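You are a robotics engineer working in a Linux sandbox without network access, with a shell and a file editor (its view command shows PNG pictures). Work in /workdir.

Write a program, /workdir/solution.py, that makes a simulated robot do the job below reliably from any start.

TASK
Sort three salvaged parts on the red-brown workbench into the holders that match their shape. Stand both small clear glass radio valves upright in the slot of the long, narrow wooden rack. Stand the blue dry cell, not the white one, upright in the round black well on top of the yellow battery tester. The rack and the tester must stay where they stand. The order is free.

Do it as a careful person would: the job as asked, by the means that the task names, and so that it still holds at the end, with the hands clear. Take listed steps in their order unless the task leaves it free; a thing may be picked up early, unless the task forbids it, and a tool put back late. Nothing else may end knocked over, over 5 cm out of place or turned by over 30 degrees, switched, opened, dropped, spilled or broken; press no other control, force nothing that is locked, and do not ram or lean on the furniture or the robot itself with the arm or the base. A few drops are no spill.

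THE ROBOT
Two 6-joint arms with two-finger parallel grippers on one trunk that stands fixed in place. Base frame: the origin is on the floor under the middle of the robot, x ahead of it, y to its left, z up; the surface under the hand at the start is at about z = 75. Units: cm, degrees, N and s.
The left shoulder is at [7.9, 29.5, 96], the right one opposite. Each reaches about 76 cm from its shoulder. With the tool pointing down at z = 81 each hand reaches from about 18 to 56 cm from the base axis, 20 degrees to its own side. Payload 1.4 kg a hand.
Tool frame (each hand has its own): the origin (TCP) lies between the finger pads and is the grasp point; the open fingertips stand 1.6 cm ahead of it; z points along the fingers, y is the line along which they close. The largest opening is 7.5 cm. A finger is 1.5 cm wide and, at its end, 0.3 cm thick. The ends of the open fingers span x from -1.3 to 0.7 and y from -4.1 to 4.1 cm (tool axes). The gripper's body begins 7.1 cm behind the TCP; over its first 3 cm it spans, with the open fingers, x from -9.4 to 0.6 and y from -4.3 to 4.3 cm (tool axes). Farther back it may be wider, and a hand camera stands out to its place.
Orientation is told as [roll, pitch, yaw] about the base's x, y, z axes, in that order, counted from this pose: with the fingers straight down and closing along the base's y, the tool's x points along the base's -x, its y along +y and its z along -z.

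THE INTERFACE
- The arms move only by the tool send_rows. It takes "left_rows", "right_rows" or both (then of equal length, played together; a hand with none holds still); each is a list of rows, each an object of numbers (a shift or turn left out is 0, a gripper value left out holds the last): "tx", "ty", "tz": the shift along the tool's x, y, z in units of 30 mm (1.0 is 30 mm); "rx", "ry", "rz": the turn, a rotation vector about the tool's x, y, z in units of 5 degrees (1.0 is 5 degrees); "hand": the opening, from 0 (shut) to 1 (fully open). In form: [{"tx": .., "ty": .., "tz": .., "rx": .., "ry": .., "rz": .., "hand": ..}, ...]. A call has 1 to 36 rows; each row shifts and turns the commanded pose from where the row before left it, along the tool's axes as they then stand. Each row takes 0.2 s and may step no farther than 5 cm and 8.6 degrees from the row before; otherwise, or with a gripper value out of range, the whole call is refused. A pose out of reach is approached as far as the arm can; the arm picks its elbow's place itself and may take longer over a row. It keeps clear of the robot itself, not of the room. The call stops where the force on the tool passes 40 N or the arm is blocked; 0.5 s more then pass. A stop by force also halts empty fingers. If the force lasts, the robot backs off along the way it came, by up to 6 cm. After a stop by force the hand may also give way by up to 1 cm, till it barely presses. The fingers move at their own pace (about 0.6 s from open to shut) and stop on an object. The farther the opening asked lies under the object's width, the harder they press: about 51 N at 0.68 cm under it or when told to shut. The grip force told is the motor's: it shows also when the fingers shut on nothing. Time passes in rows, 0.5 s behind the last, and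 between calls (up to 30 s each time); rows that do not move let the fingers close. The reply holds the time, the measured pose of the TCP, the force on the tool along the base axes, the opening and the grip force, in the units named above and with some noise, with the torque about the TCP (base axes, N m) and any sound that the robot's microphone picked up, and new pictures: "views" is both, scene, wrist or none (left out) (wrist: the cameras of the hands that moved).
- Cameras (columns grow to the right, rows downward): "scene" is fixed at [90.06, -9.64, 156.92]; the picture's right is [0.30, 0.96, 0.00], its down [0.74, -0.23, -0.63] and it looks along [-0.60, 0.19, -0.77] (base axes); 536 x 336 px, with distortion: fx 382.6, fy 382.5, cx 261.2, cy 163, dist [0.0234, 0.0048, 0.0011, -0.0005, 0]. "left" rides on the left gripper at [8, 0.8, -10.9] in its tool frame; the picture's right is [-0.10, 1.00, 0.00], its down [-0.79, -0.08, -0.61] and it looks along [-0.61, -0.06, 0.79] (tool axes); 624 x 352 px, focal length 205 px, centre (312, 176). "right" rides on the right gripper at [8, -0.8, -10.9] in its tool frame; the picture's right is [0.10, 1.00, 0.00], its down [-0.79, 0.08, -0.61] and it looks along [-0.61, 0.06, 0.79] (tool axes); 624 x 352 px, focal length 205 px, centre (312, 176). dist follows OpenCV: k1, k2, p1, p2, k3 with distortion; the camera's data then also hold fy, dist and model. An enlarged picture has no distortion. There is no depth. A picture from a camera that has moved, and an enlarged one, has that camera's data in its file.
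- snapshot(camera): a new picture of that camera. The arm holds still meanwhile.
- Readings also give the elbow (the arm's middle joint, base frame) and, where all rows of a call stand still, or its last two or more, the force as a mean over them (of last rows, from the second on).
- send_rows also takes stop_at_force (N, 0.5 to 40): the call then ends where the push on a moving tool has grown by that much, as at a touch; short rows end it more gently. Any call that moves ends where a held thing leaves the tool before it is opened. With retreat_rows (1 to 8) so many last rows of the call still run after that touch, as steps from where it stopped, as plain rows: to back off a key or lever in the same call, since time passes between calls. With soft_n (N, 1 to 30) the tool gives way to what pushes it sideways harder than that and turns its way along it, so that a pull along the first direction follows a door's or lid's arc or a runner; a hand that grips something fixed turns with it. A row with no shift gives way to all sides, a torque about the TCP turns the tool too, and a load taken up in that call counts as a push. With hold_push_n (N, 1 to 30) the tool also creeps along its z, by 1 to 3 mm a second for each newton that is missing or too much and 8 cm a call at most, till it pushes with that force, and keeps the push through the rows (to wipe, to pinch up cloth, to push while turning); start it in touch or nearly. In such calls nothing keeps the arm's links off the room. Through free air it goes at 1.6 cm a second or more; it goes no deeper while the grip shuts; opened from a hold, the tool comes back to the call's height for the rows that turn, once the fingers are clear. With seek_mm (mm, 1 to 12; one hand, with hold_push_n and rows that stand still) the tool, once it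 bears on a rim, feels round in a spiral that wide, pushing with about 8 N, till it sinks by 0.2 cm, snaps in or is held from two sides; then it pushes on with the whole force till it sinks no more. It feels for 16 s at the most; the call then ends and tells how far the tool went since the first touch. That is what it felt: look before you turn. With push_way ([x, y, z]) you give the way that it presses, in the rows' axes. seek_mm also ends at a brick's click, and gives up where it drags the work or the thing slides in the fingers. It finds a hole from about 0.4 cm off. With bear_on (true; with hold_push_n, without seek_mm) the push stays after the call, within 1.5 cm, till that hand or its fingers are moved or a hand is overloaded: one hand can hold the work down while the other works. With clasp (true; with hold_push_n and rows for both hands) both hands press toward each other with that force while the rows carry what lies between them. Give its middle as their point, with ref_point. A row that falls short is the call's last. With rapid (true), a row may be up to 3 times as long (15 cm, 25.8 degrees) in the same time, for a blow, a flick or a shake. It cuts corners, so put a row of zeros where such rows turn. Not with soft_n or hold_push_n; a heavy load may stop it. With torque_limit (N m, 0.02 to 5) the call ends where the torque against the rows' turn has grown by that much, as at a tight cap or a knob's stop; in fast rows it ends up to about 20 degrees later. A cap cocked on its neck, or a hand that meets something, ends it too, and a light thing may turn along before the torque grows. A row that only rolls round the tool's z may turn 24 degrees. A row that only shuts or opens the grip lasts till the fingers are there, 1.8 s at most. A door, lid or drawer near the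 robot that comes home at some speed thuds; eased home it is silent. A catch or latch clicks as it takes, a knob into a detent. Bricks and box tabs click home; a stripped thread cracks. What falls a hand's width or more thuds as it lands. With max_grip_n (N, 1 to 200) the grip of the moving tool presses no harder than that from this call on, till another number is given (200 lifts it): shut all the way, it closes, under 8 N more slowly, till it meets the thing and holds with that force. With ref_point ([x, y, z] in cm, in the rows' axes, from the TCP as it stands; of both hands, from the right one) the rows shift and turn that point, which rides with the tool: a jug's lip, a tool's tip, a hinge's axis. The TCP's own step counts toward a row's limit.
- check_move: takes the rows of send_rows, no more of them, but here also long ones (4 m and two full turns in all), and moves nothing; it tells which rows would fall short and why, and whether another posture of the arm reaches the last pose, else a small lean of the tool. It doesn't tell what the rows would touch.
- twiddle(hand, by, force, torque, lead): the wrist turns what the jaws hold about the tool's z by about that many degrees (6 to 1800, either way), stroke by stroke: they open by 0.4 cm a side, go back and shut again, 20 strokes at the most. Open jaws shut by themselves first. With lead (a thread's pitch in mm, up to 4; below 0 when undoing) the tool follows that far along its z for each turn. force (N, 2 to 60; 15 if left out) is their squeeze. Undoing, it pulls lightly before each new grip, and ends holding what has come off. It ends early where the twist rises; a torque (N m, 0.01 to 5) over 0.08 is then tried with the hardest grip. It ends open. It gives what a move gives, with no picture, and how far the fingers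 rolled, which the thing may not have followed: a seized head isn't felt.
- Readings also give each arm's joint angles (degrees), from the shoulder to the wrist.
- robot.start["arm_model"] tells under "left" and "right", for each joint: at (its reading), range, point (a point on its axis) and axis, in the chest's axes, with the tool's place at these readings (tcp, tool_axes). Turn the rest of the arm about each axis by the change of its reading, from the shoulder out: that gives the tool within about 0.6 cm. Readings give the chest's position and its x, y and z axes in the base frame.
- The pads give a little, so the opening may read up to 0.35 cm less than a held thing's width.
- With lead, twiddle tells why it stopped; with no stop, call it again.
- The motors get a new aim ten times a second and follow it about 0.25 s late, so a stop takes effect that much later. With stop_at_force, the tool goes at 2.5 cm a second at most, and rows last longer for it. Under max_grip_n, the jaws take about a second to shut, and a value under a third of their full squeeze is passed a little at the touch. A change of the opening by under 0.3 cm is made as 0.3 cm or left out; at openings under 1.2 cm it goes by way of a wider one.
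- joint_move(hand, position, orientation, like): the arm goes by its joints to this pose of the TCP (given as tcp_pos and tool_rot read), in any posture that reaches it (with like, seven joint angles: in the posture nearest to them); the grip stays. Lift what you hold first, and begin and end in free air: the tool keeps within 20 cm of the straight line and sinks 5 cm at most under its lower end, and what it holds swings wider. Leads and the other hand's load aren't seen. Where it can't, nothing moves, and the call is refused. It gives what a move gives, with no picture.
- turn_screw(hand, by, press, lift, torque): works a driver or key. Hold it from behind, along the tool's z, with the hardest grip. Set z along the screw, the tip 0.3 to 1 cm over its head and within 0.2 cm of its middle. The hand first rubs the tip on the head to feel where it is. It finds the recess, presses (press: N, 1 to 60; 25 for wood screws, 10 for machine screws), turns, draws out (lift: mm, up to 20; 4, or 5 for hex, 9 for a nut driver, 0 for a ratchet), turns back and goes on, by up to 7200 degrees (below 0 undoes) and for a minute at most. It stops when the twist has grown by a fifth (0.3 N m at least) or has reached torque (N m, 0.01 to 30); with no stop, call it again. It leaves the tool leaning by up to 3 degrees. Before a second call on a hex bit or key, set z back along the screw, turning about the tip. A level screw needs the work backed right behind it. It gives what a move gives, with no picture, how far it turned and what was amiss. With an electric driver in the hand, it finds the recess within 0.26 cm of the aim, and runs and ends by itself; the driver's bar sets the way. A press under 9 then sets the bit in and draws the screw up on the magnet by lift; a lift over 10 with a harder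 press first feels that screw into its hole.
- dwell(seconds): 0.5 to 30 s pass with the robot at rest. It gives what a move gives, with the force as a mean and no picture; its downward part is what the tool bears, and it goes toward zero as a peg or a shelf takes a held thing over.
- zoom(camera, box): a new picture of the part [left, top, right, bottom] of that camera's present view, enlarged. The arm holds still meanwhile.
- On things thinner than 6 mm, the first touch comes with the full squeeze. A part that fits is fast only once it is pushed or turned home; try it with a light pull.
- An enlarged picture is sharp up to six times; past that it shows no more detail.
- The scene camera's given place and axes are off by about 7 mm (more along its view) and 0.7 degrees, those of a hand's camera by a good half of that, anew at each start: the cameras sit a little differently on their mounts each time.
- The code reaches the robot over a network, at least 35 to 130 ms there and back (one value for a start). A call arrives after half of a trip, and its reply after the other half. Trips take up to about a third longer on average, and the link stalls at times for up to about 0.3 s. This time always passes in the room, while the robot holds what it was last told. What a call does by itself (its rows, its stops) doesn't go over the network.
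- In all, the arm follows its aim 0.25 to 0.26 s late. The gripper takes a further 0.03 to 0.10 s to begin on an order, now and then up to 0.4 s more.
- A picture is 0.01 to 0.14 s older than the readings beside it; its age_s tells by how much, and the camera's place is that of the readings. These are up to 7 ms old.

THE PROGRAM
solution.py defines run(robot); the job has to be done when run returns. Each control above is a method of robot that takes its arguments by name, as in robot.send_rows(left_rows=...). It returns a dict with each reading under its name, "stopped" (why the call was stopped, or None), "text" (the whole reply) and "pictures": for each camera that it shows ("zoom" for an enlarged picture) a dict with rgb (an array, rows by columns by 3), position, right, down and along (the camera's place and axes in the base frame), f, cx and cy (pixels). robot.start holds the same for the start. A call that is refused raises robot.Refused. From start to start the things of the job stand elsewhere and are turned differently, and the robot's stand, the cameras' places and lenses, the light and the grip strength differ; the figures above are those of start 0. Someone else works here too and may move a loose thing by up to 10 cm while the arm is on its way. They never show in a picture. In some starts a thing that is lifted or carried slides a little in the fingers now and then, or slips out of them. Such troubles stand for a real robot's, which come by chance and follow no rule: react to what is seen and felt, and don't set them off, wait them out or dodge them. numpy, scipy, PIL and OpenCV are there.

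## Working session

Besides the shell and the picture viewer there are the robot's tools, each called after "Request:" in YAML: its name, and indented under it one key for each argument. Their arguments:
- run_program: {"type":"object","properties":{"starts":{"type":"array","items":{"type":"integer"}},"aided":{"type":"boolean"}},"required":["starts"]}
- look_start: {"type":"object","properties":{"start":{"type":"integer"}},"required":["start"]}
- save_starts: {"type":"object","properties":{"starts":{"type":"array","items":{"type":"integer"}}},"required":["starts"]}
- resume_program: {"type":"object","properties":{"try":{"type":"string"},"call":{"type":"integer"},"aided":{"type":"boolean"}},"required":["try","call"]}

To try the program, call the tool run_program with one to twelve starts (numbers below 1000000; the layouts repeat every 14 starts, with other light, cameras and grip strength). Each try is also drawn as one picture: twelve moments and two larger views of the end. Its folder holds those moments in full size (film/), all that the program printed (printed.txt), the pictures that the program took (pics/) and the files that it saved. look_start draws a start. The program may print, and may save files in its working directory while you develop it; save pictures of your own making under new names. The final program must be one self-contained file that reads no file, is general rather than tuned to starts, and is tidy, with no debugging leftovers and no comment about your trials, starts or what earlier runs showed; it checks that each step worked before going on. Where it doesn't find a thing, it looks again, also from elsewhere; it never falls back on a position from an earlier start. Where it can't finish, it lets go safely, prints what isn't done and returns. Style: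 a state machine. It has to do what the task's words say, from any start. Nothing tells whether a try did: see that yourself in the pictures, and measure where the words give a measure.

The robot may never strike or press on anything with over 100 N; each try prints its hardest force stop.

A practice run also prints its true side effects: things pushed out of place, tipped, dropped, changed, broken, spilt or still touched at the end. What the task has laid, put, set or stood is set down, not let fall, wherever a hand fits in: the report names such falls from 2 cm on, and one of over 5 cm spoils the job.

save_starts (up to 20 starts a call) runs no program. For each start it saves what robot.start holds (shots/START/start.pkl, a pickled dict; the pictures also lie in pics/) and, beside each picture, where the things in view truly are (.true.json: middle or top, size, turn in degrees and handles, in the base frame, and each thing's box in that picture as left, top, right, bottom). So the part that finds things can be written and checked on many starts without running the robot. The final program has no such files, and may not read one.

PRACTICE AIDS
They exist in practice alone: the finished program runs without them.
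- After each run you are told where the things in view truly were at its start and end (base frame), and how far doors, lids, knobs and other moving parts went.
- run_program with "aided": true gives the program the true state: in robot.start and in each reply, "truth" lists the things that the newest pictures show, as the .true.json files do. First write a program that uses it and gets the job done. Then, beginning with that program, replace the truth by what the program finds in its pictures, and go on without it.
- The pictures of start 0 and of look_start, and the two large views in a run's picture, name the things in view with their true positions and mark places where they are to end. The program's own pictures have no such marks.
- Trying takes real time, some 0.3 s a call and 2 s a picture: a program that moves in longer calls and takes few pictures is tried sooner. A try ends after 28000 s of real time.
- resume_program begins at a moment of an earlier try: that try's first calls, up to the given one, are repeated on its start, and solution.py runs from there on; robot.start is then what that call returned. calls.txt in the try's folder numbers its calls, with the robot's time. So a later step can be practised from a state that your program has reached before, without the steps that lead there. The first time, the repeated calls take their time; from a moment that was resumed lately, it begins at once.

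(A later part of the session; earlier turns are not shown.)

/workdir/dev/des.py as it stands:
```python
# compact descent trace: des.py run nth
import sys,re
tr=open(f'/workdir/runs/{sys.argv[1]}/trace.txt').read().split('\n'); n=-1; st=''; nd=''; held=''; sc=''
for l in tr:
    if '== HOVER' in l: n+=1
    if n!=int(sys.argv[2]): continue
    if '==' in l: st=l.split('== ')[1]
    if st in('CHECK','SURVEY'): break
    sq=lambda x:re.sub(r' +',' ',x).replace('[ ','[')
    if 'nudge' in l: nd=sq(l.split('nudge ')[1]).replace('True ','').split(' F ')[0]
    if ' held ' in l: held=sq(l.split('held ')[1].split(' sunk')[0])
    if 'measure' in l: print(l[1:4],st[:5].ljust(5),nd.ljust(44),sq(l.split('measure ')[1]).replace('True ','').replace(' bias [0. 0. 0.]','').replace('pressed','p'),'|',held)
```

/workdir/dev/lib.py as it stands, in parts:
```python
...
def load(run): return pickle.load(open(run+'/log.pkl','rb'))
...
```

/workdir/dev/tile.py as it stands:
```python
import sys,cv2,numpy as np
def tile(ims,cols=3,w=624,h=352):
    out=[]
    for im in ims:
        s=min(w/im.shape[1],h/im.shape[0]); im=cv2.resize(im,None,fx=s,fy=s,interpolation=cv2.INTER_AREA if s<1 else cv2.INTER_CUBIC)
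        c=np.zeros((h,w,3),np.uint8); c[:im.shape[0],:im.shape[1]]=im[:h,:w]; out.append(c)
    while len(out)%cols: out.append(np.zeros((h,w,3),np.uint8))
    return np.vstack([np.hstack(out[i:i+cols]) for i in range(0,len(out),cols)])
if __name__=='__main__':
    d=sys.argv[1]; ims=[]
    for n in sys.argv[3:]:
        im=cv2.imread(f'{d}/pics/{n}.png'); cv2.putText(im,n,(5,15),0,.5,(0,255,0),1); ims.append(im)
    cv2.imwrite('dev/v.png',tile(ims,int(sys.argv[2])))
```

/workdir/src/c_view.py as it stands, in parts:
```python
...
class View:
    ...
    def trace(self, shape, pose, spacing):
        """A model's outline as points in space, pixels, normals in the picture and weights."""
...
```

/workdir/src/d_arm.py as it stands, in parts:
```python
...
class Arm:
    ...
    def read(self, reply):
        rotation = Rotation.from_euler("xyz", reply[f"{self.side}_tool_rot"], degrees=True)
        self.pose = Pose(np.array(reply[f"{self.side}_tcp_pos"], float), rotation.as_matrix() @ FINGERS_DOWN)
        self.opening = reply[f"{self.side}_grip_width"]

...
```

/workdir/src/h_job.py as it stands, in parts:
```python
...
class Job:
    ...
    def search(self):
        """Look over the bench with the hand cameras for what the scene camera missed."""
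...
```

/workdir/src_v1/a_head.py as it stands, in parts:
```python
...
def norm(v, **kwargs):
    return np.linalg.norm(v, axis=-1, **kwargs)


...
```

Request:
run_program:
  starts: [6,28,29,30,31,32,33,34,35,36,37,38]
  aided: true

```text
start 6: the program ran to its end; ended at 251 s after 228 calls; force stops 0; side effects: none; picture: runs/016_start6/film.png
truly, at the start (base frame, cm): preamp valve middle [49.4, 9.4, 77.7], turned -169.0 degrees; valve rack top [57.3, -4.9, 75.5], turned 45.0 degrees; output valve middle [46.1, 5.2, 77.7], turned 105.0 degrees; dry cell middle [48.2, -15.0, 77.4], turned -40.0 degrees; battery tester well top [50.0, -23.8, 78.0], turned -135.0 degrees; battery tester test button middle [47.5, -26.3, 78.3], slid to -0.0 (shut 0.0, open 0.2); battery tester middle [50.9, -26.9, 77.3], turned -135.0 degrees; watch head middle [33.2, -39.0, 75.9], turned -124.0 degrees; dry cell middle [43.8, -36.8, 77.4], turned -15.0 degrees; cherry bench middle drawer middle [40.1, -15.3, 64.2], slid to 0.0 (shut 0.0, open 32.0); valve rack middle [57.3, -4.9, 75.9], turned 45.0 degrees; watch head middle [27.6, -44.7, 75.9], turned -135.0 degrees; watch bracelet middle [36.0, -47.8, 75.8], turned -47.0 degrees; fuzz circuit board clamped in its holder middle [65.1, -12.7, 76.6], turned -135.0 degrees; watch head middle [21.9, -50.3, 75.9], turned -124.0 degrees; watch tray middle [27.2, -51.3, 75.6], turned -135.0 degrees
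truly, at the end (base frame, cm): preamp valve middle [60.6, -2.5, 78.2], turned -173.0 degrees; valve rack top [57.4, -5.0, 75.5], turned 44.0 degrees; output valve middle [55.8, -6.5, 78.2], turned 88.0 degrees; dry cell middle [50.1, -23.8, 80.4], turned -100.0 degrees; battery tester well top [50.0, -23.8, 78.0], turned -135.0 degrees; watch head middle [33.2, -39.0, 75.9], turned -124.0 degrees; watch head middle [27.6, -44.7, 75.9], turned -135.0 degrees; watch bracelet middle [36.0, -47.8, 75.8], turned -47.0 degrees; dry cell middle [43.8, -36.8, 77.4], turned -15.0 degrees; watch head middle [21.9, -50.3, 75.9], turned -124.0 degrees; watch tray middle [27.2, -51.3, 75.6], turned -135.0 degrees; watch bracelet middle [26.8, -57.0, 75.8], turned -47.0 degrees; battery tester test button middle [47.5, -26.3, 78.3], slid to -0.0 (shut 0.0, open 0.2); watch head middle [16.3, -56.0, 75.9], turned -145.0 degrees; cross screwdriver middle [44.5, -55.9, 76.5], turned 50.0 degrees; battery tester middle [50.9, -26.9, 77.3], turned -135.0 degrees
truly, parts that move: battery tester test button slides from 0 (shut) to 2 (open) mm: -0 at the start, -0 to -0 on the way, -0 at the end; cherry bench middle drawer slides from 0 (shut) to 320 (open) mm: 0 at the start, 0 to 0 on the way, 0 at the end; ultrasonic cleaner start button slides from 0 (shut) to 2 (open) mm: -0 at the start, -0 to -0 on the way, -0 at the end; cherry bench left drawer slides from 0 (shut) to 320 (open) mm: 0 at the start, 0 to 0 on the way, 0 at the end
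 SHAGhRC SAGhRC SAGhbRC SF 229

start 28: the program ran to its end; ended at 219 s after 202 calls; force stops 0; side effects: none; picture: runs/016_start28/film.png
truly, at the start (base frame, cm): preamp valve middle [59.3, 22.8, 77.7], turned -111.0 degrees; valve rack top [57.3, 2.1, 75.5], turned 45.0 degrees; output valve middle [47.5, 20.8, 77.7], turned -166.0 degrees; dry cell middle [28.0, 2.5, 77.4], turned -133.0 degrees; battery tester well top [50.0, -16.8, 78.0], turned -135.0 degrees; battery tester test button middle [47.5, -19.2, 78.3], slid to -0.0 (shut 0.0, open 0.2); watch head middle [33.2, -32.0, 75.9], turned -124.0 degrees; battery tester middle [50.9, -19.8, 77.3], turned -135.0 degrees; dry cell middle [43.8, -29.7, 77.4], turned -15.0 degrees; cherry bench middle drawer middle [40.1, -8.3, 64.2], slid to 0.0 (shut 0.0, open 32.0); watch head middle [27.6, -37.6, 75.9], turned -135.0 degrees; valve rack middle [57.3, 2.1, 75.9], turned 45.0 degrees; watch bracelet middle [36.0, -40.7, 75.8], turned -47.0 degrees; watch head middle [21.9, -43.3, 75.9], turned -124.0 degrees
truly, at the end (base frame, cm): preamp valve middle [60.9, 5.3, 78.2], turned -129.0 degrees; valve rack top [57.3, 2.1, 75.5], turned 45.0 degrees; output valve middle [55.5, -0.3, 78.2], turned 175.0 degrees; dry cell middle [50.2, -16.7, 80.4], turned -174.0 degrees; battery tester well top [50.0, -16.8, 78.0], turned -135.0 degrees; watch head middle [27.6, -37.6, 75.9], turned -135.0 degrees; watch head middle [33.2, -32.0, 75.9], turned -124.0 degrees; watch head middle [21.9, -43.3, 75.9], turned -124.0 degrees; watch tray middle [27.2, -44.2, 75.6], turned -135.0 degrees; watch bracelet middle [36.0, -40.7, 75.8], turned -47.0 degrees; watch bracelet middle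 [26.8, -49.9, 75.8], turned -47.0 degrees; dry cell middle [43.8, -29.7, 77.4], turned -15.0 degrees; watch head middle [16.3, -48.9, 75.9], turned -145.0 degrees; cross screwdriver middle [44.5, -48.8, 76.5], turned 50.0 degrees; battery tester test button middle [47.5, -19.2, 78.3], slid to -0.0 (shut 0.0, open 0.2); ultrasonic cleaner start button middle [51.1, -53.9, 78.2], slid to -0.0 (shut 0.0, open 0.2)
truly, parts that move: battery tester test button slides from 0 (shut) to 2 (open) mm: -0 at the start, -0 to -0 on the way, -0 at the end; cherry bench middle drawer slides from 0 (shut) to 320 (open) mm: 0 at the start, 0 to 0 on the way, 0 at the end; ultrasonic cleaner start button slides from 0 (shut) to 2 (open) mm: -0 at the start, -0 to -0 on the way, -0 at the end
 SAGhRC SAGhRC SAGhRC SF 203

start 29: the program ran to its end; ended at 226 s after 215 calls; force stops 0; side effects: none; picture: runs/016_start29/film.png
truly, at the start (base frame, cm): preamp valve middle [47.1, 19.5, 77.7], turned 53.0 degrees; valve rack top [60.8, 5.7, 75.5], turned 45.0 degrees; output valve middle [44.8, 1.1, 77.7], turned -174.0 degrees; dry cell middle [39.5, -9.6, 77.4], turned 6.0 degrees; battery tester well top [53.5, -13.2, 78.0], turned -135.0 degrees; watch head middle [36.8, -28.4, 75.9], turned -124.0 degrees; battery tester test button middle [51.1, -15.7, 78.3], slid to -0.0 (shut 0.0, open 0.2); dry cell middle [47.4, -26.2, 77.4], turned -15.0 degrees; watch head middle [31.1, -34.1, 75.9], turned -135.0 degrees; battery tester middle [54.4, -16.3, 77.3], turned -135.0 degrees; watch bracelet middle [39.5, -37.2, 75.8], turned -47.0 degrees; watch head middle [25.5, -39.7, 75.9], turned -124.0 degrees; cherry bench middle drawer middle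 [43.6, -4.7, 64.2], slid to 0.0 (shut 0.0, open 32.0); watch tray middle [30.8, -40.7, 75.6], turned -135.0 degrees; watch bracelet middle [30.3, -46.4, 75.8], turned -47.0 degrees; valve rack middle [60.8, 5.7, 75.9], turned 45.0 degrees
truly, at the end (base frame, cm): preamp valve middle [64.0, 8.2, 78.2], turned 47.0 degrees; valve rack top [60.8, 5.7, 75.5], turned 45.0 degrees; output valve middle [59.4, 3.7, 78.2], turned -164.0 degrees; dry cell middle [53.7, -13.2, 80.4], turned -8.0 degrees; battery tester well top [53.5, -13.2, 78.0], turned -135.0 degrees; watch head middle [25.5, -39.7, 75.9], turned -124.0 degrees; watch head middle [31.1, -34.1, 75.9], turned -135.0 degrees; watch tray middle [30.8, -40.7, 75.6], turned -135.0 degrees; watch bracelet middle [30.3, -46.4, 75.8], turned -47.0 degrees; watch head middle [19.8, -45.4, 75.9], turned -145.0 degrees; watch bracelet middle [39.5, -37.2, 75.8], turned -47.0 degrees; watch head middle [36.8, -28.4, 75.9], turned -124.0 degrees; cross screwdriver middle [48.1, -45.3, 76.5], turned 50.0 degrees; dry cell middle [47.4, -26.2, 77.4], turned -15.0 degrees; timegrapher start button middle [29.2, -63.1, 77.8], slid to -0.0 (shut 0.0, open 0.2); camera battery middle [10.6, -57.3, 76.0], turned -115.0 degrees
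truly, parts that move: battery tester test button slides from 0 (shut) to 2 (open) mm: -0 at the start, -0 to -0 on the way, -0 at the end; cherry bench middle drawer slides from 0 (shut) to 320 (open) mm: 0 at the start, 0 to 0 on the way, 0 at the end; ultrasonic cleaner start button slides from 0 (shut) to 2 (open) mm: -0 at the start, -0 to -0 on the way, -0 at the end; timegrapher start button slides from 0 (shut) to 2 (open) mm: -0 at the start, -0 to -0 on the way, -0 at the end
 SAGhRC SAGhRC SAGhRC SF 216

start 30: the program ran to its end; ended at 226 s after 228 calls; force stops 0; side effects: none; picture: runs/016_start30/film.png
truly, at the start (base frame, cm): preamp valve middle [49.5, 2.0, 77.7], turned -95.0 degrees; valve rack top [53.7, -1.4, 75.5], turned 45.0 degrees; output valve middle [38.7, -2.2, 77.7], turned -111.0 degrees; dry cell middle [32.1, -5.4, 77.4], turned 150.0 degrees; battery tester well top [46.5, -20.3, 78.0], turned -135.0 degrees; battery tester test button middle [44.0, -22.8, 78.3], slid to -0.0 (shut 0.0, open 0.2); dry cell middle [40.3, -33.2, 77.4], turned -15.0 degrees; battery tester middle [47.4, -23.3, 77.3], turned -135.0 degrees; watch head middle [29.7, -35.5, 75.9], turned -124.0 degrees; watch head middle [24.0, -41.2, 75.9], turned -135.0 degrees; cherry bench middle drawer middle [36.6, -11.8, 64.2], slid to 0.0 (shut 0.0, open 32.0); watch bracelet middle [32.5, -44.2, 75.8], turned -47.0 degrees; valve rack middle [53.7, -1.4, 75.9], turned 45.0 degrees; watch tray middle [23.7, -47.7, 75.6], turned -135.0 degrees; fuzz circuit board clamped in its holder middle [61.5, -9.2, 76.6], turned -135.0 degrees
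truly, at the end (base frame, cm): preamp valve middle [57.1, 1.2, 78.2], turned -80.0 degrees; valve rack top [53.8, -1.4, 75.5], turned 45.0 degrees; output valve middle [52.3, -2.8, 78.2], turned -121.0 degrees; dry cell middle [46.6, -20.2, 80.4], turned 118.0 degrees; battery tester well top [46.5, -20.3, 78.0], turned -135.0 degrees; watch head middle [29.7, -35.5, 75.9], turned -124.0 degrees; watch head middle [24.0, -41.2, 75.9], turned -135.0 degrees; watch bracelet middle [32.5, -44.2, 75.8], turned -47.0 degrees; dry cell middle [40.3, -33.2, 77.4], turned -15.0 degrees; watch tray middle [23.7, -47.7, 75.6], turned -135.0 degrees; watch head middle [18.4, -46.8, 75.9], turned -124.0 degrees; watch bracelet middle [23.3, -53.4, 75.8], turned -47.0 degrees; cross screwdriver middle [41.0, -52.3, 76.5], turned 50.0 degrees; battery tester test button middle [44.0, -22.8, 78.3], slid to -0.0 (shut 0.0, open 0.2); battery tester middle [47.4, -23.3, 77.3], turned -135.0 degrees; ultrasonic cleaner start button middle [47.5, -57.4, 78.2], slid to -0.0 (shut 0.0, open 0.2)
truly, parts that move: battery tester test button slides from 0 (shut) to 2 (open) mm: -0 at the start, -0 to -0 on the way, -0 at the end; cherry bench middle drawer slides from 0 (shut) to 320 (open) mm: 0 at the start, 0 to 0 on the way, 0 at the end; ultrasonic cleaner start button slides from 0 (shut) to 2 (open) mm: -0 at the start, -0 to -0 on the way, -0 at the end; ultrasonic cleaner lid turns from 0 (shut) to 100 (open) degrees: -0 at the start, -0 to -0 on the way, -0 at the end; cherry bench left drawer slides from 0 (shut) to 320 (open) mm: 0 at the start, 0 to 0 on the way, 0 at the end
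 SAGhbbbRC SAGhRC SAGhRC SF 229

start 31: the program ran to its end; ended at 224 s after 218 calls; force stops 0; side effects: none; picture: runs/016_start31/film.png
truly, at the start (base frame, cm): preamp valve middle [52.5, 13.8, 77.7], turned 145.0 degrees; valve rack top [60.8, 5.7, 75.5], turned 45.0 degrees; output valve middle [48.1, 5.4, 77.7], turned 52.0 degrees; dry cell middle [42.4, -9.9, 77.4], turned -45.0 degrees; battery tester well top [53.5, -13.2, 78.0], turned -135.0 degrees; watch head middle [36.8, -28.4, 75.9], turned -124.0 degrees; battery tester test button middle [51.1, -15.7, 78.3], slid to -0.0 (shut 0.0, open 0.2); dry cell middle [47.4, -26.1, 77.4], turned -15.0 degrees; watch head middle [31.1, -34.1, 75.9], turned -135.0 degrees; battery tester middle [54.5, -16.2, 77.3], turned -135.0 degrees; watch bracelet middle [39.6, -37.1, 75.8], turned -47.0 degrees; watch head middle [25.5, -39.7, 75.9], turned -124.0 degrees; watch tray middle [30.8, -40.6, 75.6], turned -135.0 degrees; cherry bench middle drawer middle [43.6, -4.7, 64.2], slid to 0.0 (shut 0.0, open 32.0); watch bracelet middle [30.4, -46.3, 75.8], turned -47.0 degrees; watch head middle [19.8, -45.4, 75.9], turned -145.0 degrees
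truly, at the end (base frame, cm): preamp valve middle [64.8, 9.0, 78.2], turned 145.0 degrees; valve rack top [60.8, 5.7, 75.5], turned 45.0 degrees; output valve middle [59.5, 3.7, 78.2], turned 54.0 degrees; dry cell middle [53.7, -13.1, 80.4], turned -55.0 degrees; battery tester well top [53.6, -13.2, 78.0], turned -135.0 degrees; watch head middle [25.5, -39.7, 75.9], turned -124.0 degrees; watch head middle [31.1, -34.1, 75.9], turned -135.0 degrees; watch tray middle [30.8, -40.6, 75.6], turned -135.0 degrees; watch bracelet middle [30.4, -46.3, 75.8], turned -47.0 degrees; watch head middle [19.8, -45.4, 75.9], turned -145.0 degrees; watch bracelet middle [39.6, -37.1, 75.8], turned -47.0 degrees; watch head middle [36.8, -28.4, 75.9], turned -124.0 degrees; cross screwdriver middle [48.1, -45.2, 76.5], turned 50.0 degrees; dry cell middle [47.4, -26.1, 77.4], turned -15.0 degrees; timegrapher start button middle [29.2, -63.1, 77.8], slid to -0.0 (shut 0.0, open 0.2); camera battery middle [10.6, -57.3, 76.0], turned -115.0 degrees
truly, parts that move: battery tester test button slides from 0 (shut) to 2 (open) mm: -0 at the start, -0 to -0 on the way, -0 at the end; cherry bench middle drawer slides from 0 (shut) to 320 (open) mm: 0 at the start, 0 to 0 on the way, 0 at the end; timegrapher lift angle knob turns from 0 (shut) to 180 (open) degrees: 90 at the start, 90 to 90 on the way, 90 at the end; timegrapher start button slides from 0 (shut) to 2 (open) mm: -0 at the start, -0 to -0 on the way, -0 at the end
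 SAGhRC SAGhbRC SAGhRC SF 219

start 32: the program ran to its end; ended at 251 s after 222 calls; force stops 0; side effects: none; picture: runs/016_start32/film.png
truly, at the start (base frame, cm): preamp valve middle [71.3, 16.6, 77.7], turned 28.0 degrees; valve rack top [60.8, 5.7, 75.5], turned 45.0 degrees; output valve middle [46.6, 17.8, 77.7], turned -124.0 degrees; dry cell middle [41.7, -13.1, 77.4], turned 148.0 degrees; battery tester well top [53.5, -13.2, 78.0], turned -135.0 degrees; battery tester test button middle [51.1, -15.7, 78.3], slid to -0.0 (shut 0.0, open 0.2); watch head middle [36.8, -28.4, 75.9], turned -124.0 degrees; dry cell middle [47.4, -26.1, 77.4], turned -15.0 degrees; battery tester middle [54.5, -16.2, 77.3], turned -135.0 degrees; watch head middle [31.1, -34.1, 75.9], turned -135.0 degrees; cherry bench middle drawer middle [43.6, -4.7, 64.2], slid to 0.0 (shut 0.0, open 32.0); watch bracelet middle [39.6, -37.1, 75.8], turned -47.0 degrees; watch head middle [25.5, -39.7, 75.9], turned -124.0 degrees; watch tray middle [30.8, -40.6, 75.6], turned -135.0 degrees; valve rack middle [60.8, 5.7, 75.9], turned 45.0 degrees; watch bracelet middle [30.4, -46.3, 75.8], turned -47.0 degrees
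truly, at the end (base frame, cm): preamp valve middle [64.8, 9.0, 78.2], turned 19.0 degrees; valve rack top [60.8, 5.7, 75.5], turned 45.0 degrees; output valve middle [59.3, 3.6, 78.2], turned -135.0 degrees; dry cell middle [53.7, -13.1, 80.4], turned 141.0 degrees; battery tester well top [53.5, -13.2, 78.0], turned -135.0 degrees; watch head middle [25.5, -39.7, 75.9], turned -124.0 degrees; watch head middle [31.1, -34.1, 75.9], turned -135.0 degrees; watch tray middle [30.8, -40.6, 75.6], turned -135.0 degrees; watch bracelet middle [30.4, -46.3, 75.8], turned -47.0 degrees; watch head middle [19.8, -45.4, 75.9], turned -145.0 degrees; watch bracelet middle [39.6, -37.1, 75.8], turned -47.0 degrees; watch head middle [36.8, -28.4, 75.9], turned -124.0 degrees; cross screwdriver middle [48.1, -45.2, 76.5], turned 50.0 degrees; dry cell middle [47.4, -26.1, 77.4], turned -15.0 degrees; timegrapher start button middle [29.2, -63.1, 77.8], slid to -0.0 (shut 0.0, open 0.2); timegrapher lift angle knob middle [25.3, -67.0, 78.3], turned to 90.0 degrees (shut 0.0, open 180.0)
truly, parts that move: battery tester test button slides from 0 (shut) to 2 (open) mm: -0 at the start, -0 to -0 on the way, -0 at the end; cherry bench middle drawer slides from 0 (shut) to 320 (open) mm: 0 at the start, 0 to 0 on the way, 0 at the end; ultrasonic cleaner start button slides from 0 (shut) to 2 (open) mm: -0 at the start, -0 to -0 on the way, -0 at the end; cherry bench left drawer slides from 0 (shut) to 320 (open) mm: 0 at the start, 0 to 0 on the way, 0 at the end; record cleaner fluid pump slides from 0 (shut) to 8 (open) mm: -0 at the start, -0 to -0 on the way, -0 at the end; timegrapher start button slides from 0 (shut) to 2 (open) mm: -0 at the start, -0 to -0 on the way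, -0 at the end; timegrapher lift angle knob turns from 0 (shut) to 180 (open) degrees: 90 at the start, 90 to 90 on the way, 90 at the end
 SAGhRC SAGhbRC SAGhRC SF 223

start 33: the program ran to its end; ended at 221 s after 210 calls; force stops 0; side effects: none; picture: runs/016_start33/film.png
truly, at the start (base frame, cm): preamp valve middle [55.5, 24.1, 77.7], turned 40.0 degrees; valve rack top [64.3, 9.2, 75.5], turned 45.0 degrees; output valve middle [55.4, 16.0, 77.7], turned 161.0 degrees; dry cell middle [39.9, -10.5, 77.4], turned 134.0 degrees; battery tester well top [57.1, -9.7, 78.0], turned -135.0 degrees; watch head middle [40.3, -24.9, 75.9], turned -124.0 degrees; watch head middle [34.6, -30.5, 75.9], turned -135.0 degrees; dry cell middle [50.9, -22.6, 77.4], turned -15.0 degrees; battery tester test button middle [54.6, -12.2, 78.3], slid to -0.0 (shut 0.0, open 0.2); watch head middle [29.0, -36.2, 75.9], turned -124.0 degrees; watch bracelet middle [43.1, -33.6, 75.8], turned -47.0 degrees; battery tester middle [58.0, -12.7, 77.3], turned -135.0 degrees; watch tray middle [34.3, -37.1, 75.6], turned -135.0 degrees; watch head middle [23.3, -41.9, 75.9], turned -145.0 degrees; watch bracelet middle [33.9, -42.8, 75.8], turned -47.0 degrees; cherry bench middle drawer middle [47.2, -1.2, 64.2], slid to 0.0 (shut 0.0, open 32.0)
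truly, at the end (base frame, cm): preamp valve middle [68.4, 12.5, 78.2], turned 33.0 degrees; valve rack top [64.4, 9.2, 75.5], turned 45.0 degrees; output valve middle [62.9, 7.1, 78.2], turned 156.0 degrees; dry cell middle [57.3, -9.6, 80.4], turned 127.0 degrees; battery tester well top [57.1, -9.7, 78.0], turned -135.0 degrees; watch head middle [29.0, -36.2, 75.9], turned -124.0 degrees; watch head middle [23.3, -41.9, 75.9], turned -145.0 degrees; watch bracelet middle [33.9, -42.8, 75.8], turned -47.0 degrees; watch tray middle [34.3, -37.1, 75.6], turned -135.0 degrees; watch head middle [34.6, -30.5, 75.9], turned -135.0 degrees; watch bracelet middle [43.1, -33.6, 75.8], turned -47.0 degrees; watch head middle [40.3, -24.9, 75.9], turned -124.0 degrees; timegrapher start button middle [32.7, -59.6, 77.8], slid to -0.0 (shut 0.0, open 0.2); camera battery middle [14.1, -53.7, 76.0], turned -115.0 degrees; cross screwdriver middle [51.6, -41.7, 76.5], turned 50.0 degrees; timegrapher lift angle knob middle [28.8, -63.4, 78.3], turned to 90.0 degrees (shut 0.0, open 180.0)
truly, parts that move: battery tester test button slides from 0 (shut) to 2 (open) mm: -0 at the start, -0 to -0 on the way, -0 at the end; cherry bench middle drawer slides from 0 (shut) to 320 (open) mm: 0 at the start, 0 to 0 on the way, 0 at the end; demagnetiser button slides from 0 (shut) to 2 (open) mm: -0 at the start, -0 to -0 on the way, -0 at the end; timegrapher start button slides from 0 (shut) to 2 (open) mm: -0 at the start, -0 to -0 on the way, -0 at the end; timegrapher lift angle knob turns from 0 (shut) to 180 (open) degrees: 90 at the start, 90 to 90 on the way, 90 at the end
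 SAGhRC SAGhRC SAGhRC SF 211

start 34: the program ran to its end; ended at 226 s after 234 calls; force stops 0; side effects: none; picture: runs/016_start34/film.png
truly, at the start (base frame, cm): preamp valve middle [49.4, 9.4, 77.7], turned -169.0 degrees; valve rack top [57.3, -4.9, 75.5], turned 45.0 degrees; output valve middle [46.1, 5.2, 77.7], turned 105.0 degrees; dry cell middle [48.2, -15.0, 77.4], turned -40.0 degrees; battery tester well top [50.0, -23.8, 78.0], turned -135.0 degrees; battery tester test button middle [47.5, -26.3, 78.3], slid to -0.0 (shut 0.0, open 0.2); battery tester middle [50.9, -26.9, 77.3], turned -135.0 degrees; dry cell middle [43.8, -36.8, 77.4], turned -15.0 degrees; watch head middle [33.2, -39.0, 75.9], turned -124.0 degrees; valve rack middle [57.3, -4.9, 75.9], turned 45.0 degrees; cherry bench middle drawer middle [40.1, -15.3, 64.2], slid to 0.0 (shut 0.0, open 32.0); watch head middle [27.6, -44.7, 75.9], turned -135.0 degrees; watch bracelet middle [36.0, -47.8, 75.8], turned -47.0 degrees; fuzz circuit board clamped in its holder middle [65.1, -12.7, 76.6], turned -135.0 degrees; watch tray middle [27.2, -51.3, 75.6], turned -135.0 degrees; watch head middle [21.9, -50.3, 75.9], turned -124.0 degrees
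truly, at the end (base frame, cm): preamp valve middle [59.5, -3.6, 78.2], turned -175.0 degrees; valve rack top [57.4, -5.0, 75.5], turned 45.0 degrees; output valve middle [55.0, -7.5, 78.2], turned 86.0 degrees; dry cell middle [50.2, -23.7, 80.4], turned -88.0 degrees; battery tester well top [50.0, -23.8, 78.0], turned -135.0 degrees; watch head middle [33.2, -39.0, 75.9], turned -124.0 degrees; watch head middle [27.6, -44.7, 75.9], turned -135.0 degrees; watch bracelet middle [36.0, -47.8, 75.8], turned -47.0 degrees; dry cell middle [43.8, -36.8, 77.4], turned -15.0 degrees; watch head middle [21.9, -50.3, 75.9], turned -124.0 degrees; watch tray middle [27.2, -51.3, 75.6], turned -135.0 degrees; watch bracelet middle [26.8, -57.0, 75.8], turned -47.0 degrees; battery tester test button middle [47.5, -26.3, 78.3], slid to -0.0 (shut 0.0, open 0.2); watch head middle [16.3, -56.0, 75.9], turned -145.0 degrees; cross screwdriver middle [44.5, -55.9, 76.5], turned 50.0 degrees; battery tester middle [50.9, -26.9, 77.3], turned -135.0 degrees
truly, parts that move: battery tester test button slides from 0 (shut) to 2 (open) mm: -0 at the start, -0 to -0 on the way, -0 at the end; cherry bench middle drawer slides from 0 (shut) to 320 (open) mm: 0 at the start, 0 to 0 on the way, 0 at the end; cherry bench left drawer slides from 0 (shut) to 320 (open) mm: 0 at the start, 0 to 0 on the way, 0 at the end; valve tester test button slides from 0 (shut) to 2 (open) mm: -0 at the start, -0 to -0 on the way, -0 at the end; valve tester type knob turns from 0 (shut) to 180 (open) degrees: 0 at the start, 0 to 0 on the way, 0 at the end
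 SAGhbRC SAGhRC SAGhRC SF 235

start 35: the program ran to its end; ended at 233 s after 242 calls; force stops 0; side effects: none; picture: runs/016_start35/film.png
truly, at the start (base frame, cm): preamp valve middle [54.2, 19.7, 77.7], turned -76.0 degrees; valve rack top [53.7, -1.4, 75.5], turned 45.0 degrees; output valve middle [47.1, 10.5, 77.7], turned 91.0 degrees; dry cell middle [33.2, -2.8, 77.4], turned 91.0 degrees; battery tester well top [46.5, -20.3, 78.0], turned -135.0 degrees; battery tester test button middle [44.0, -22.8, 78.3], slid to -0.0 (shut 0.0, open 0.2); battery tester middle [47.4, -23.3, 77.3], turned -135.0 degrees; dry cell middle [40.3, -33.2, 77.4], turned -15.0 degrees; watch head middle [29.7, -35.5, 75.9], turned -124.0 degrees; cherry bench middle drawer middle [36.6, -11.8, 64.2], slid to 0.0 (shut 0.0, open 32.0); watch head middle [24.0, -41.2, 75.9], turned -135.0 degrees; valve rack middle [53.7, -1.4, 75.9], turned 45.0 degrees; watch bracelet middle [32.5, -44.2, 75.8], turned -47.0 degrees; fuzz circuit board clamped in its holder middle [61.5, -9.2, 76.6], turned -135.0 degrees; watch tray middle [23.7, -47.7, 75.6], turned -135.0 degrees; watch head middle [18.4, -46.8, 75.9], turned -124.0 degrees
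truly, at the end (base frame, cm): preamp valve middle [57.6, 1.8, 78.2], turned -93.0 degrees; valve rack top [53.8, -1.4, 75.5], turned 45.0 degrees; output valve middle [52.2, -3.6, 78.2], turned 80.0 degrees; dry cell middle [46.6, -20.3, 80.4], turned 58.0 degrees; battery tester well top [46.4, -20.3, 78.0], turned -135.0 degrees; watch head middle [29.7, -35.5, 75.9], turned -124.0 degrees; watch head middle [24.0, -41.2, 75.9], turned -135.0 degrees; watch bracelet middle [32.5, -44.2, 75.8], turned -47.0 degrees; dry cell middle [40.3, -33.2, 77.4], turned -15.0 degrees; watch tray middle [23.7, -47.7, 75.6], turned -135.0 degrees; watch head middle [18.4, -46.8, 75.9], turned -124.0 degrees; watch bracelet middle [23.3, -53.4, 75.8], turned -47.0 degrees; battery tester test button middle [43.9, -22.8, 78.3], slid to -0.0 (shut 0.0, open 0.2); cross screwdriver middle [41.0, -52.3, 76.5], turned 50.0 degrees; watch head middle [12.7, -52.5, 75.9], turned -145.0 degrees; battery tester middle [47.3, -23.3, 77.3], turned -135.0 degrees
truly, parts that move: battery tester test button slides from 0 (shut) to 2 (open) mm: -0 at the start, -0 to -0 on the way, -0 at the end; cherry bench middle drawer slides from 0 (shut) to 320 (open) mm: 0 at the start, 0 to 0 on the way, 0 at the end; cherry bench left drawer slides from 0 (shut) to 320 (open) mm: 0 at the start, 0 to 0 on the way, 0 at the end
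 SAGhRC SAGhRC SAGhbbbRC SF 243

start 36: the program ran to its end; ended at 263 s after 249 calls; force stops 0; side effects: none; picture: runs/016_start36/film.png
truly, at the start (base frame, cm): preamp valve middle [53.2, 7.1, 77.7], turned 116.0 degrees; valve rack top [60.8, -1.4, 75.5], turned 45.0 degrees; output valve middle [52.8, 16.0, 77.7], turned -179.0 degrees; dry cell middle [51.1, -3.8, 77.4], turned 50.0 degrees; battery tester well top [53.5, -20.3, 78.0], turned -135.0 degrees; battery tester test button middle [51.1, -22.8, 78.3], slid to -0.0 (shut 0.0, open 0.2); watch head middle [36.8, -35.5, 75.9], turned -124.0 degrees; battery tester middle [54.4, -23.3, 77.3], turned -135.0 degrees; dry cell middle [47.4, -33.2, 77.4], turned -15.0 degrees; cherry bench middle drawer middle [43.6, -11.8, 64.2], slid to 0.0 (shut 0.0, open 32.0); watch head middle [31.1, -41.2, 75.9], turned -135.0 degrees; valve rack middle [60.8, -1.4, 75.9], turned 45.0 degrees; watch bracelet middle [39.5, -44.2, 75.8], turned -47.0 degrees; watch head middle [25.5, -46.8, 75.9], turned -124.0 degrees; watch tray middle [30.8, -47.7, 75.6], turned -135.0 degrees; fuzz circuit board clamped in its holder middle [68.6, -9.2, 76.6], turned -135.0 degrees
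truly, at the end (base frame, cm): preamp valve middle [59.4, -3.1, 78.2], turned 104.0 degrees; valve rack top [60.8, -1.4, 75.5], turned 45.0 degrees; output valve middle [64.3, 1.5, 78.2], turned 172.0 degrees; dry cell middle [53.6, -20.3, 80.4], turned 66.0 degrees; battery tester well top [53.5, -20.3, 78.0], turned -135.0 degrees; watch head middle [31.1, -41.2, 75.9], turned -135.0 degrees; watch head middle [36.8, -35.5, 75.9], turned -124.0 degrees; watch head middle [25.5, -46.8, 75.9], turned -124.0 degrees; watch tray middle [30.8, -47.7, 75.6], turned -135.0 degrees; watch bracelet middle [39.5, -44.2, 75.8], turned -47.0 degrees; watch bracelet middle [30.3, -53.4, 75.8], turned -47.0 degrees; watch head middle [19.8, -52.5, 75.9], turned -145.0 degrees; dry cell middle [47.4, -33.2, 77.4], turned -15.0 degrees; cross screwdriver middle [48.1, -52.3, 76.5], turned 50.0 degrees; battery tester test button middle [51.1, -22.7, 78.3], slid to -0.0 (shut 0.0, open 0.2); battery tester middle [54.5, -23.3, 77.3], turned -135.0 degrees
truly, parts that move: battery tester test button slides from 0 (shut) to 2 (open) mm: -0 at the start, -0 to -0 on the way, -0 at the end; cherry bench middle drawer slides from 0 (shut) to 320 (open) mm: 0 at the start, 0 to 0 on the way, 0 at the end; cherry bench left drawer slides from 0 (shut) to 320 (open) mm: 0 at the start, 0 to 0 on the way, 0 at the end
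 SAGhRC SAGhbbRC SAGhRC SF 250

start 37: the program ran to its end; ended at 310 s after 285 calls; force stops 0; side effects: none; picture: runs/016_start37/film.png
truly, at the start (base frame, cm): preamp valve middle [32.5, 7.1, 77.7], turned 131.0 degrees; valve rack top [47.4, 14.8, 75.5], turned 135.0 degrees; output valve middle [35.9, -5.4, 77.7], turned -8.0 degrees; dry cell middle [64.3, -13.4, 77.4], turned 94.0 degrees; battery tester well top [66.3, 7.6, 78.0], turned -45.0 degrees; valve rack middle [47.4, 14.8, 75.9], turned 135.0 degrees; fuzz circuit board clamped in its holder middle [55.2, 22.6, 76.6], turned -45.0 degrees; single record middle [40.0, 38.5, 75.1], turned 45.0 degrees; cherry bench middle drawer middle [57.8, -2.3, 64.2], slid to 0.0 (shut 0.0, open 32.0); battery tester test button middle [68.7, 5.1, 78.3], slid to -0.0 (shut 0.0, open 0.2); battery tester middle [69.3, 8.5, 77.3], turned -45.0 degrees; record cleaner fluid pump middle [35.4, 54.4, 87.8], slid to -0.0 (shut 0.0, open 0.8)
truly, at the end (base frame, cm): preamp valve middle [45.6, 16.8, 78.2], turned 153.0 degrees; valve rack top [47.4, 14.8, 75.5], turned 135.0 degrees; output valve middle [50.7, 11.5, 78.2], turned 19.0 degrees; dry cell middle [66.3, 7.5, 80.4], turned 111.0 degrees; battery tester well top [66.3, 7.5, 78.0], turned -45.0 degrees; record cleaner fluid pump middle [35.4, 54.4, 87.8], slid to -0.0 (shut 0.0, open 0.8); single record middle [40.0, 38.5, 75.1], turned 45.0 degrees; felt polishing pad middle [21.2, 52.3, 77.3], turned 45.0 degrees; record cleaner suction arm middle [47.7, 66.7, 90.4], turned to 0.0 degrees (shut 0.0, open 55.0); valve rack middle [47.4, 14.8, 75.9], turned 135.0 degrees; fuzz circuit board clamped in its holder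 middle [55.2, 22.6, 76.6], turned -45.0 degrees; valve tester type knob middle [62.6, 52.0, 82.8], turned to 0.0 degrees (shut 0.0, open 180.0); velvet record brush middle [8.5, 65.1, 76.7], turned 129.0 degrees; record cleaner platter middle [30.8, 78.1, 88.1], turned to 0.0 degrees (shut 0.0, open 360.0); record cleaner middle [33.3, 75.7, 81.0], turned -45.0 degrees; valve tester test button middle [67.9, 45.9, 82.3], slid to -0.0 (shut 0.0, open 0.2)
truly, parts that move: cherry bench middle drawer slides from 0 (shut) to 320 (open) mm: 0 at the start, 0 to 0 on the way, 0 at the end; battery tester test button slides from 0 (shut) to 2 (open) mm: -0 at the start, -0 to -0 on the way, -0 at the end; record cleaner fluid pump slides from 0 (shut) to 8 (open) mm: -0 at the start, -0 to -0 on the way, -0 at the end; record cleaner suction arm turns from 0 (shut) to 55 (open) degrees: 0 at the start, 0 to 0 on the way, 0 at the end; cherry bench left drawer slides from 0 (shut) to 320 (open) mm: 0 at the start, 0 to 0 on the way, 0 at the end; valve tester type knob turns from 0 (shut) to 180 (open) degrees: 0 at the start, 0 to 0 on the way, 0 at the end; record cleaner platter turns from 0 (shut) to 360 (open) degrees: 0 at the start, 0 to 0 on the way, 0 at the end; record cleaner vacuum switch turns from -9 (shut) to 9 (open) degrees: -9 at the start, -9 to -9 on the way, -9 at the end
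 SAGhRC SAGhRC SAGhR SAGhbbbbRC SF 286

start 38: the program ran to its end; ended at 263 s after 234 calls; force stops 0; side effects: none; picture: runs/016_start38/film.png
truly, at the start (base frame, cm): preamp valve middle [57.9, 19.6, 77.7], turned -162.0 degrees; valve rack top [60.8, -1.4, 75.5], turned 45.0 degrees; output valve middle [50.1, 7.2, 77.7], turned -27.0 degrees; dry cell middle [37.1, -5.7, 77.4], turned 12.0 degrees; battery tester well top [53.5, -20.3, 78.0], turned -135.0 degrees; battery tester test button middle [51.1, -22.8, 78.3], slid to -0.0 (shut 0.0, open 0.2); watch head middle [36.8, -35.5, 75.9], turned -124.0 degrees; dry cell middle [47.4, -33.2, 77.4], turned -15.0 degrees; battery tester middle [54.4, -23.3, 77.3], turned -135.0 degrees; watch head middle [31.1, -41.2, 75.9], turned -135.0 degrees; watch bracelet middle [39.5, -44.2, 75.8], turned -47.0 degrees; cherry bench middle drawer middle [43.6, -11.8, 64.2], slid to 0.0 (shut 0.0, open 32.0); watch head middle [25.5, -46.8, 75.9], turned -124.0 degrees; watch tray middle [30.8, -47.7, 75.6], turned -135.0 degrees; valve rack middle [60.8, -1.4, 75.9], turned 45.0 degrees; fuzz circuit board clamped in its holder middle [68.6, -9.2, 76.6], turned -135.0 degrees
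truly, at the end (base frame, cm): preamp valve middle [62.2, -0.7, 78.2], turned -177.0 degrees; valve rack top [60.8, -1.4, 75.5], turned 45.0 degrees; output valve middle [57.2, -5.2, 78.2], turned -28.0 degrees; dry cell middle [53.7, -20.2, 80.4], turned -13.0 degrees; battery tester well top [53.5, -20.3, 78.0], turned -135.0 degrees; watch head middle [31.1, -41.2, 75.9], turned -135.0 degrees; watch head middle [36.8, -35.5, 75.9], turned -124.0 degrees; watch head middle [25.5, -46.8, 75.9], turned -124.0 degrees; watch tray middle [30.8, -47.7, 75.6], turned -135.0 degrees; watch bracelet middle [39.5, -44.2, 75.8], turned -47.0 degrees; watch bracelet middle [30.3, -53.4, 75.8], turned -47.0 degrees; watch head middle [19.8, -52.5, 75.9], turned -145.0 degrees; dry cell middle [47.4, -33.2, 77.4], turned -15.0 degrees; cross screwdriver middle [48.1, -52.3, 76.5], turned 50.0 degrees; battery tester test button middle [51.1, -22.8, 78.3], slid to -0.0 (shut 0.0, open 0.2); battery tester middle [54.5, -23.3, 77.3], turned -135.0 degrees
truly, parts that move: battery tester test button slides from 0 (shut) to 2 (open) mm: -0 at the start, -0 to -0 on the way, -0 at the end; cherry bench middle drawer slides from 0 (shut) to 320 (open) mm: 0 at the start, 0 to 0 on the way, 0 at the end; cherry bench left drawer slides from 0 (shut) to 320 (open) mm: 0 at the start, 0 to 0 on the way, 0 at the end; valve tester test button slides from 0 (shut) to 2 (open) mm: -0 at the start, -0 to -0 on the way, -0 at the end
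 SHAGhbRC SHAGhRC SHAGhRC SF 235
```

```bash
cd /workdir; cat > dev/ev.py <<'E'
# events in aided runs: slides in the fingers (by estimate), things moved while not held (by truth)
from lib import *
for run in [r for a in sys.argv[1:] for r in sorted(glob.glob('/workdir/runs/'+a),key=lambda s:(s.split('_')[0],int(s.split('start')[1])))]:
    tr=open(run+'/trace.txt').read().split('\n'); out=[]; prev=None
    for l in tr:
        if '== GRASP' in l: prev=None
        m=re.search(r' held \[(.*?)\] dtilt ([\d.]+)',l)
        if m:
            p=np.array(m.group(1).split(),float); t=float(m.group(2))
            if prev is not None and (norm(p-prev[0])>.3 or abs(t-prev[1])>4): out.append(f'slide@{l[1:4].strip()} {norm(p-prev[0]):.1f}cm {t:.0f}deg')
            if prev is None and t>5: out.append(f'tilt@{l[1:4].strip()} {t:.0f}')
            prev=(p,t)
    L=load(run); last={}
    for i,(tag,k,r) in enumerate(L):
        if tag in('CARRY','HOVER','ALIGN','SINK','BACK_OFF','RELEASE','PUT_BACK'): 
            last={n:v for n,v in last.items() if 'valve' not in n and n!='blue' or 'rack' in n}; continue
        for t in r.get('truth',[]):
            n=t['name']
            if n=='dry cell' and 'centre' in t: n='white' if abs(t['yaw']+15)<1.5 or abs(t['yaw']-75)<1.5 else 'blue'
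            if 'centre' in t and n in('blue','white','preamp valve','output valve','valve rack','battery tester'):
                c=np.array(t['centre'])
                if n in last and norm(c-last[n])>.5: out.append(f'{n} moved@{i} {tag} {norm(c-last[n]):.1f}')
                last[n]=c
    if out: print(os.path.basename(run),'; '.join(out))
E
python3 dev/ev.py '015_*' '016_*'; python3 dev/des.py 016_start37 3 | cut -c1-140 | sed -n 4,19p;  python3 dev/des.py 016_start30 0 | cut -c1-140 | sed -n 4,12p; sed -n '4,14p' runs/016_start38/trace.txt | cut -c1-170
```

```text
015_start9 tilt@151 6
016_start35 slide@209 0.6cm 7deg
220 ALIGN [0.09 -0. -0.76] got [0.07 0.01 -0.99]       h 0.22 miss [0.02 -0.06] p 0 | [3.08 -0.05 2.41] dtilt 0.90
223 SINK  [-0.01 0.05 -0.52] got [0.07 0. -0.28]       h 0.04 miss [0.12 -0.1 ] p 0.26 | [3.07 -0.04 2.42] dtilt 1.05
226 SINK  [0.01 -0.01 -0.4 ] got [0.17 -0.07 -0.09]    h 0.04 miss [0.32 -0.16] p 0.58 | [3.06 -0.04 2.42] dtilt 1.20
229 BACK_ [-0.02 0.02 0.94] got [-0.34 0.15 0.22]      h 0.29 miss [-0.05 -0.07] p 0.00 | [3.06 -0.05 2.44] dtilt 1.39
232 SINK  [0.06 0.06 -0.59] got [0.12 0.12 -0.31]      h 0.03 miss [0.06 -0.06] p 0.25 | [3.06 -0.05 2.45] dtilt 1.65
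235 SINK  [0.01 -0.01 -0.4 ] got [-0. 0.03 -0.09]      h 0.06 miss [0.05 -0.05] p 0.60 | [3.05 -0.04 2.43] dtilt 1.72
238 BACK_ [-0.02 0.02 0.94] got [-0.11 0.07 0.12]      h 0.13 miss [0.05 -0.08] p 0.00 bias [0.11 -0.07 -0.04] | [3.09 -0.04 2.38] dtilt 1.7
241 SINK  [0.01 -0.01 -0.43] got [0.21 -0.06 -0.17]    h 0.03 miss [0.27 -0.15] p 0.25 bias [0.11 -0.07 -0.04] | [3.08 -0.04 2.39] dtilt 1.8
244 BACK_ [-0.02 0.01 0.62] got [-0.16 0.11 0.25]      h 0.33 miss [0.1 -0.1] p 0.00 bias [0.11 -0.07 -0.04] | [3.07 -0.04 2.38] dtilt 1.97
247 ALIGN [-0.1 0.1 -0. ] got [0.02 0.06 -0.05]        h 0.32 miss [0.09 -0.03] p 0.00 bias [0.11 -0.07 -0.04] | [3.09 -0.04 2.36] dtilt 1.8
250 ALIGN [-0.09 0.03 -0. ] got [-0.36 0.13 -0.28]     h 0.14 miss [-0.26 0.08] p 0.00 bias [0.11 -0.07 -0.04] | [3.1 -0.04 2.35] dtilt 1.96
253 BACK_ [-0.01 0.01 0.3 ] got [-0. 0.01 0.04]        h 0.24 miss [-0.27 0.07] p 0.00 bias [0.11 -0.07 -0.04] | [3.1 -0.04 2.36] dtilt 2.05
256 ALIGN [0.27 -0.07 0.07] got [0.41 -0.08 0.59]      h 0.91 miss [0.16 -0.06] p 0.00 bias [0.11 -0.07 -0.04] | [3.11 -0.04 2.34] dtilt 2.0
259 ALIGN [-0.15 0.05 -0.51] got [-0.14 0.13 -0.41]    h 0.52 miss [0.01 -0.02] p 0.04 bias [0.11 -0.07 -0.04] | [3.11 -0.04 2.34] dtilt 2.1
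262 SINK  [0.01 0.01 -0.82] got [-0.08 0.04 -1. ]      h -0.44 miss [-0.06 -0.01] p 0 bias [0.11 -0.07 -0.04] | [3.1 -0.05 2.35] dtilt 2.25
265 SINK  [0.01 -0.01 -0.55] got [-0.02 0.11 -0.8 ]    h -1.19 miss [-0.11 0.07] p 0 bias [0.11 -0.07 -0.04] | [3.08 -0.07 2.37] dtilt 2.47
 50 ALIGN [-0.02 0.02 -0.62] got [-0.07 0.01 -0.62]    h 0.48 miss [0. 0.01] p 0.19 | [1.93 -0.02 3.12] dtilt 0.73
 53 SINK  [0.01 -0.01 -0.78] got [0. 0.07 -0.7 ]       h -0.22 miss [0.88 0.03] p 0.20 | [1.92 -0.01 3.13] dtilt 0.65
 56 BACK_ [0. 0. 0.81] got [-0.15 -0.08 0.33]          h 0.09 miss [0.77 0.05] p 0.00 | [1.91 -0.01 3.14] dtilt 0.57
 59 BACK_ [0. 0. 0.31] got [0.01 -0. 0.45]             h 0.55 miss [0.85 0.01] p 0.00 | [1.9 -0.02 3.15] dtilt 0.63
 62 ALIGN [-0.62 -0.57 0.01] got [-0.5 -0.44 0.05]     h 0.58 miss [0.2 0.05] p 0.00 | [1.92 -0.02 3.13] dtilt 0.74
 65 ALIGN [-0.11 -0.17 0. ] got [-0.35 -0.33 -0.08]    h 0.51 miss [0. 0.07] p 0.00 | [1.93 -0.02 3.12] dtilt 0.80
 68 SINK  [0.04 -0.06 -0.81] got [-0.1 -0.02 -0.65]    h -0.10 miss [0.55 0.12] p 0.12 | [1.91 -0.01 3.14] dtilt 0.71
 71 BACK_ [0. 0. 0.62] got [0.01 0.05 0.4 ]            h 0.25 miss [0.66 0.08] p 0.00 | [1.9 -0.01 3.15] dtilt 0.69
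 74 ALIGN [-0.45 -0.5 0.06] got [-0.46 -0.53 0.01]     h 0.28 miss [0. 0.07] p 0.00 | [1.93 -0. 3.13] dtilt 0.74
[ 11     5]        fit rack 0.92 [61.99 -0.94 73.87] d [ 0.21 -0.25 -0.41] tilt 1.08
[ 12     5]        fit well 0.85 [ 54.42 -19.15  77.68] d [ 0.08 -0.17 -0.18] tilt 0.09
[ 13     5]        fit cell 0.67 [37.94 -4.54 75.07] d [-0.01  0.1   0.1 ] tilt 0.41
[ 14     5]        fit cell 0.72 [ 48.22 -31.66  75.06] d [0.   0.08 0.09] tilt 0.36
[ 14     5] == SEARCH
[ 15    22]    travel left True [37.71 15.24 97.01] err [-0.17  0.13  0.18]
[ 22    22]        fit valve 0.69 [58.   19.08 74.78] d [ 0.14 -0.   -0.15] tilt 1.95
[ 23    22]        fit valve 0.65 [50.4   6.68 75.26] d [ 0.01  0.   -0.02] tilt 1.87
[ 23    22] == PLAN
[ 23    22]   things [('rack', [62.0, -0.9, 75.0]), ("tester's well", [54.4, -19.1, 78.0]), ('blue cell', [37.9, -4.5, 75.0]), ('valve', [58.0, 19.1, 75.0]), ('valve', [5
[ 23    22]   plan 6.25 right valve [50.4   6.68 75.  ] -> rack [57.76 -5.19 75.5 ] lean 40.00
```

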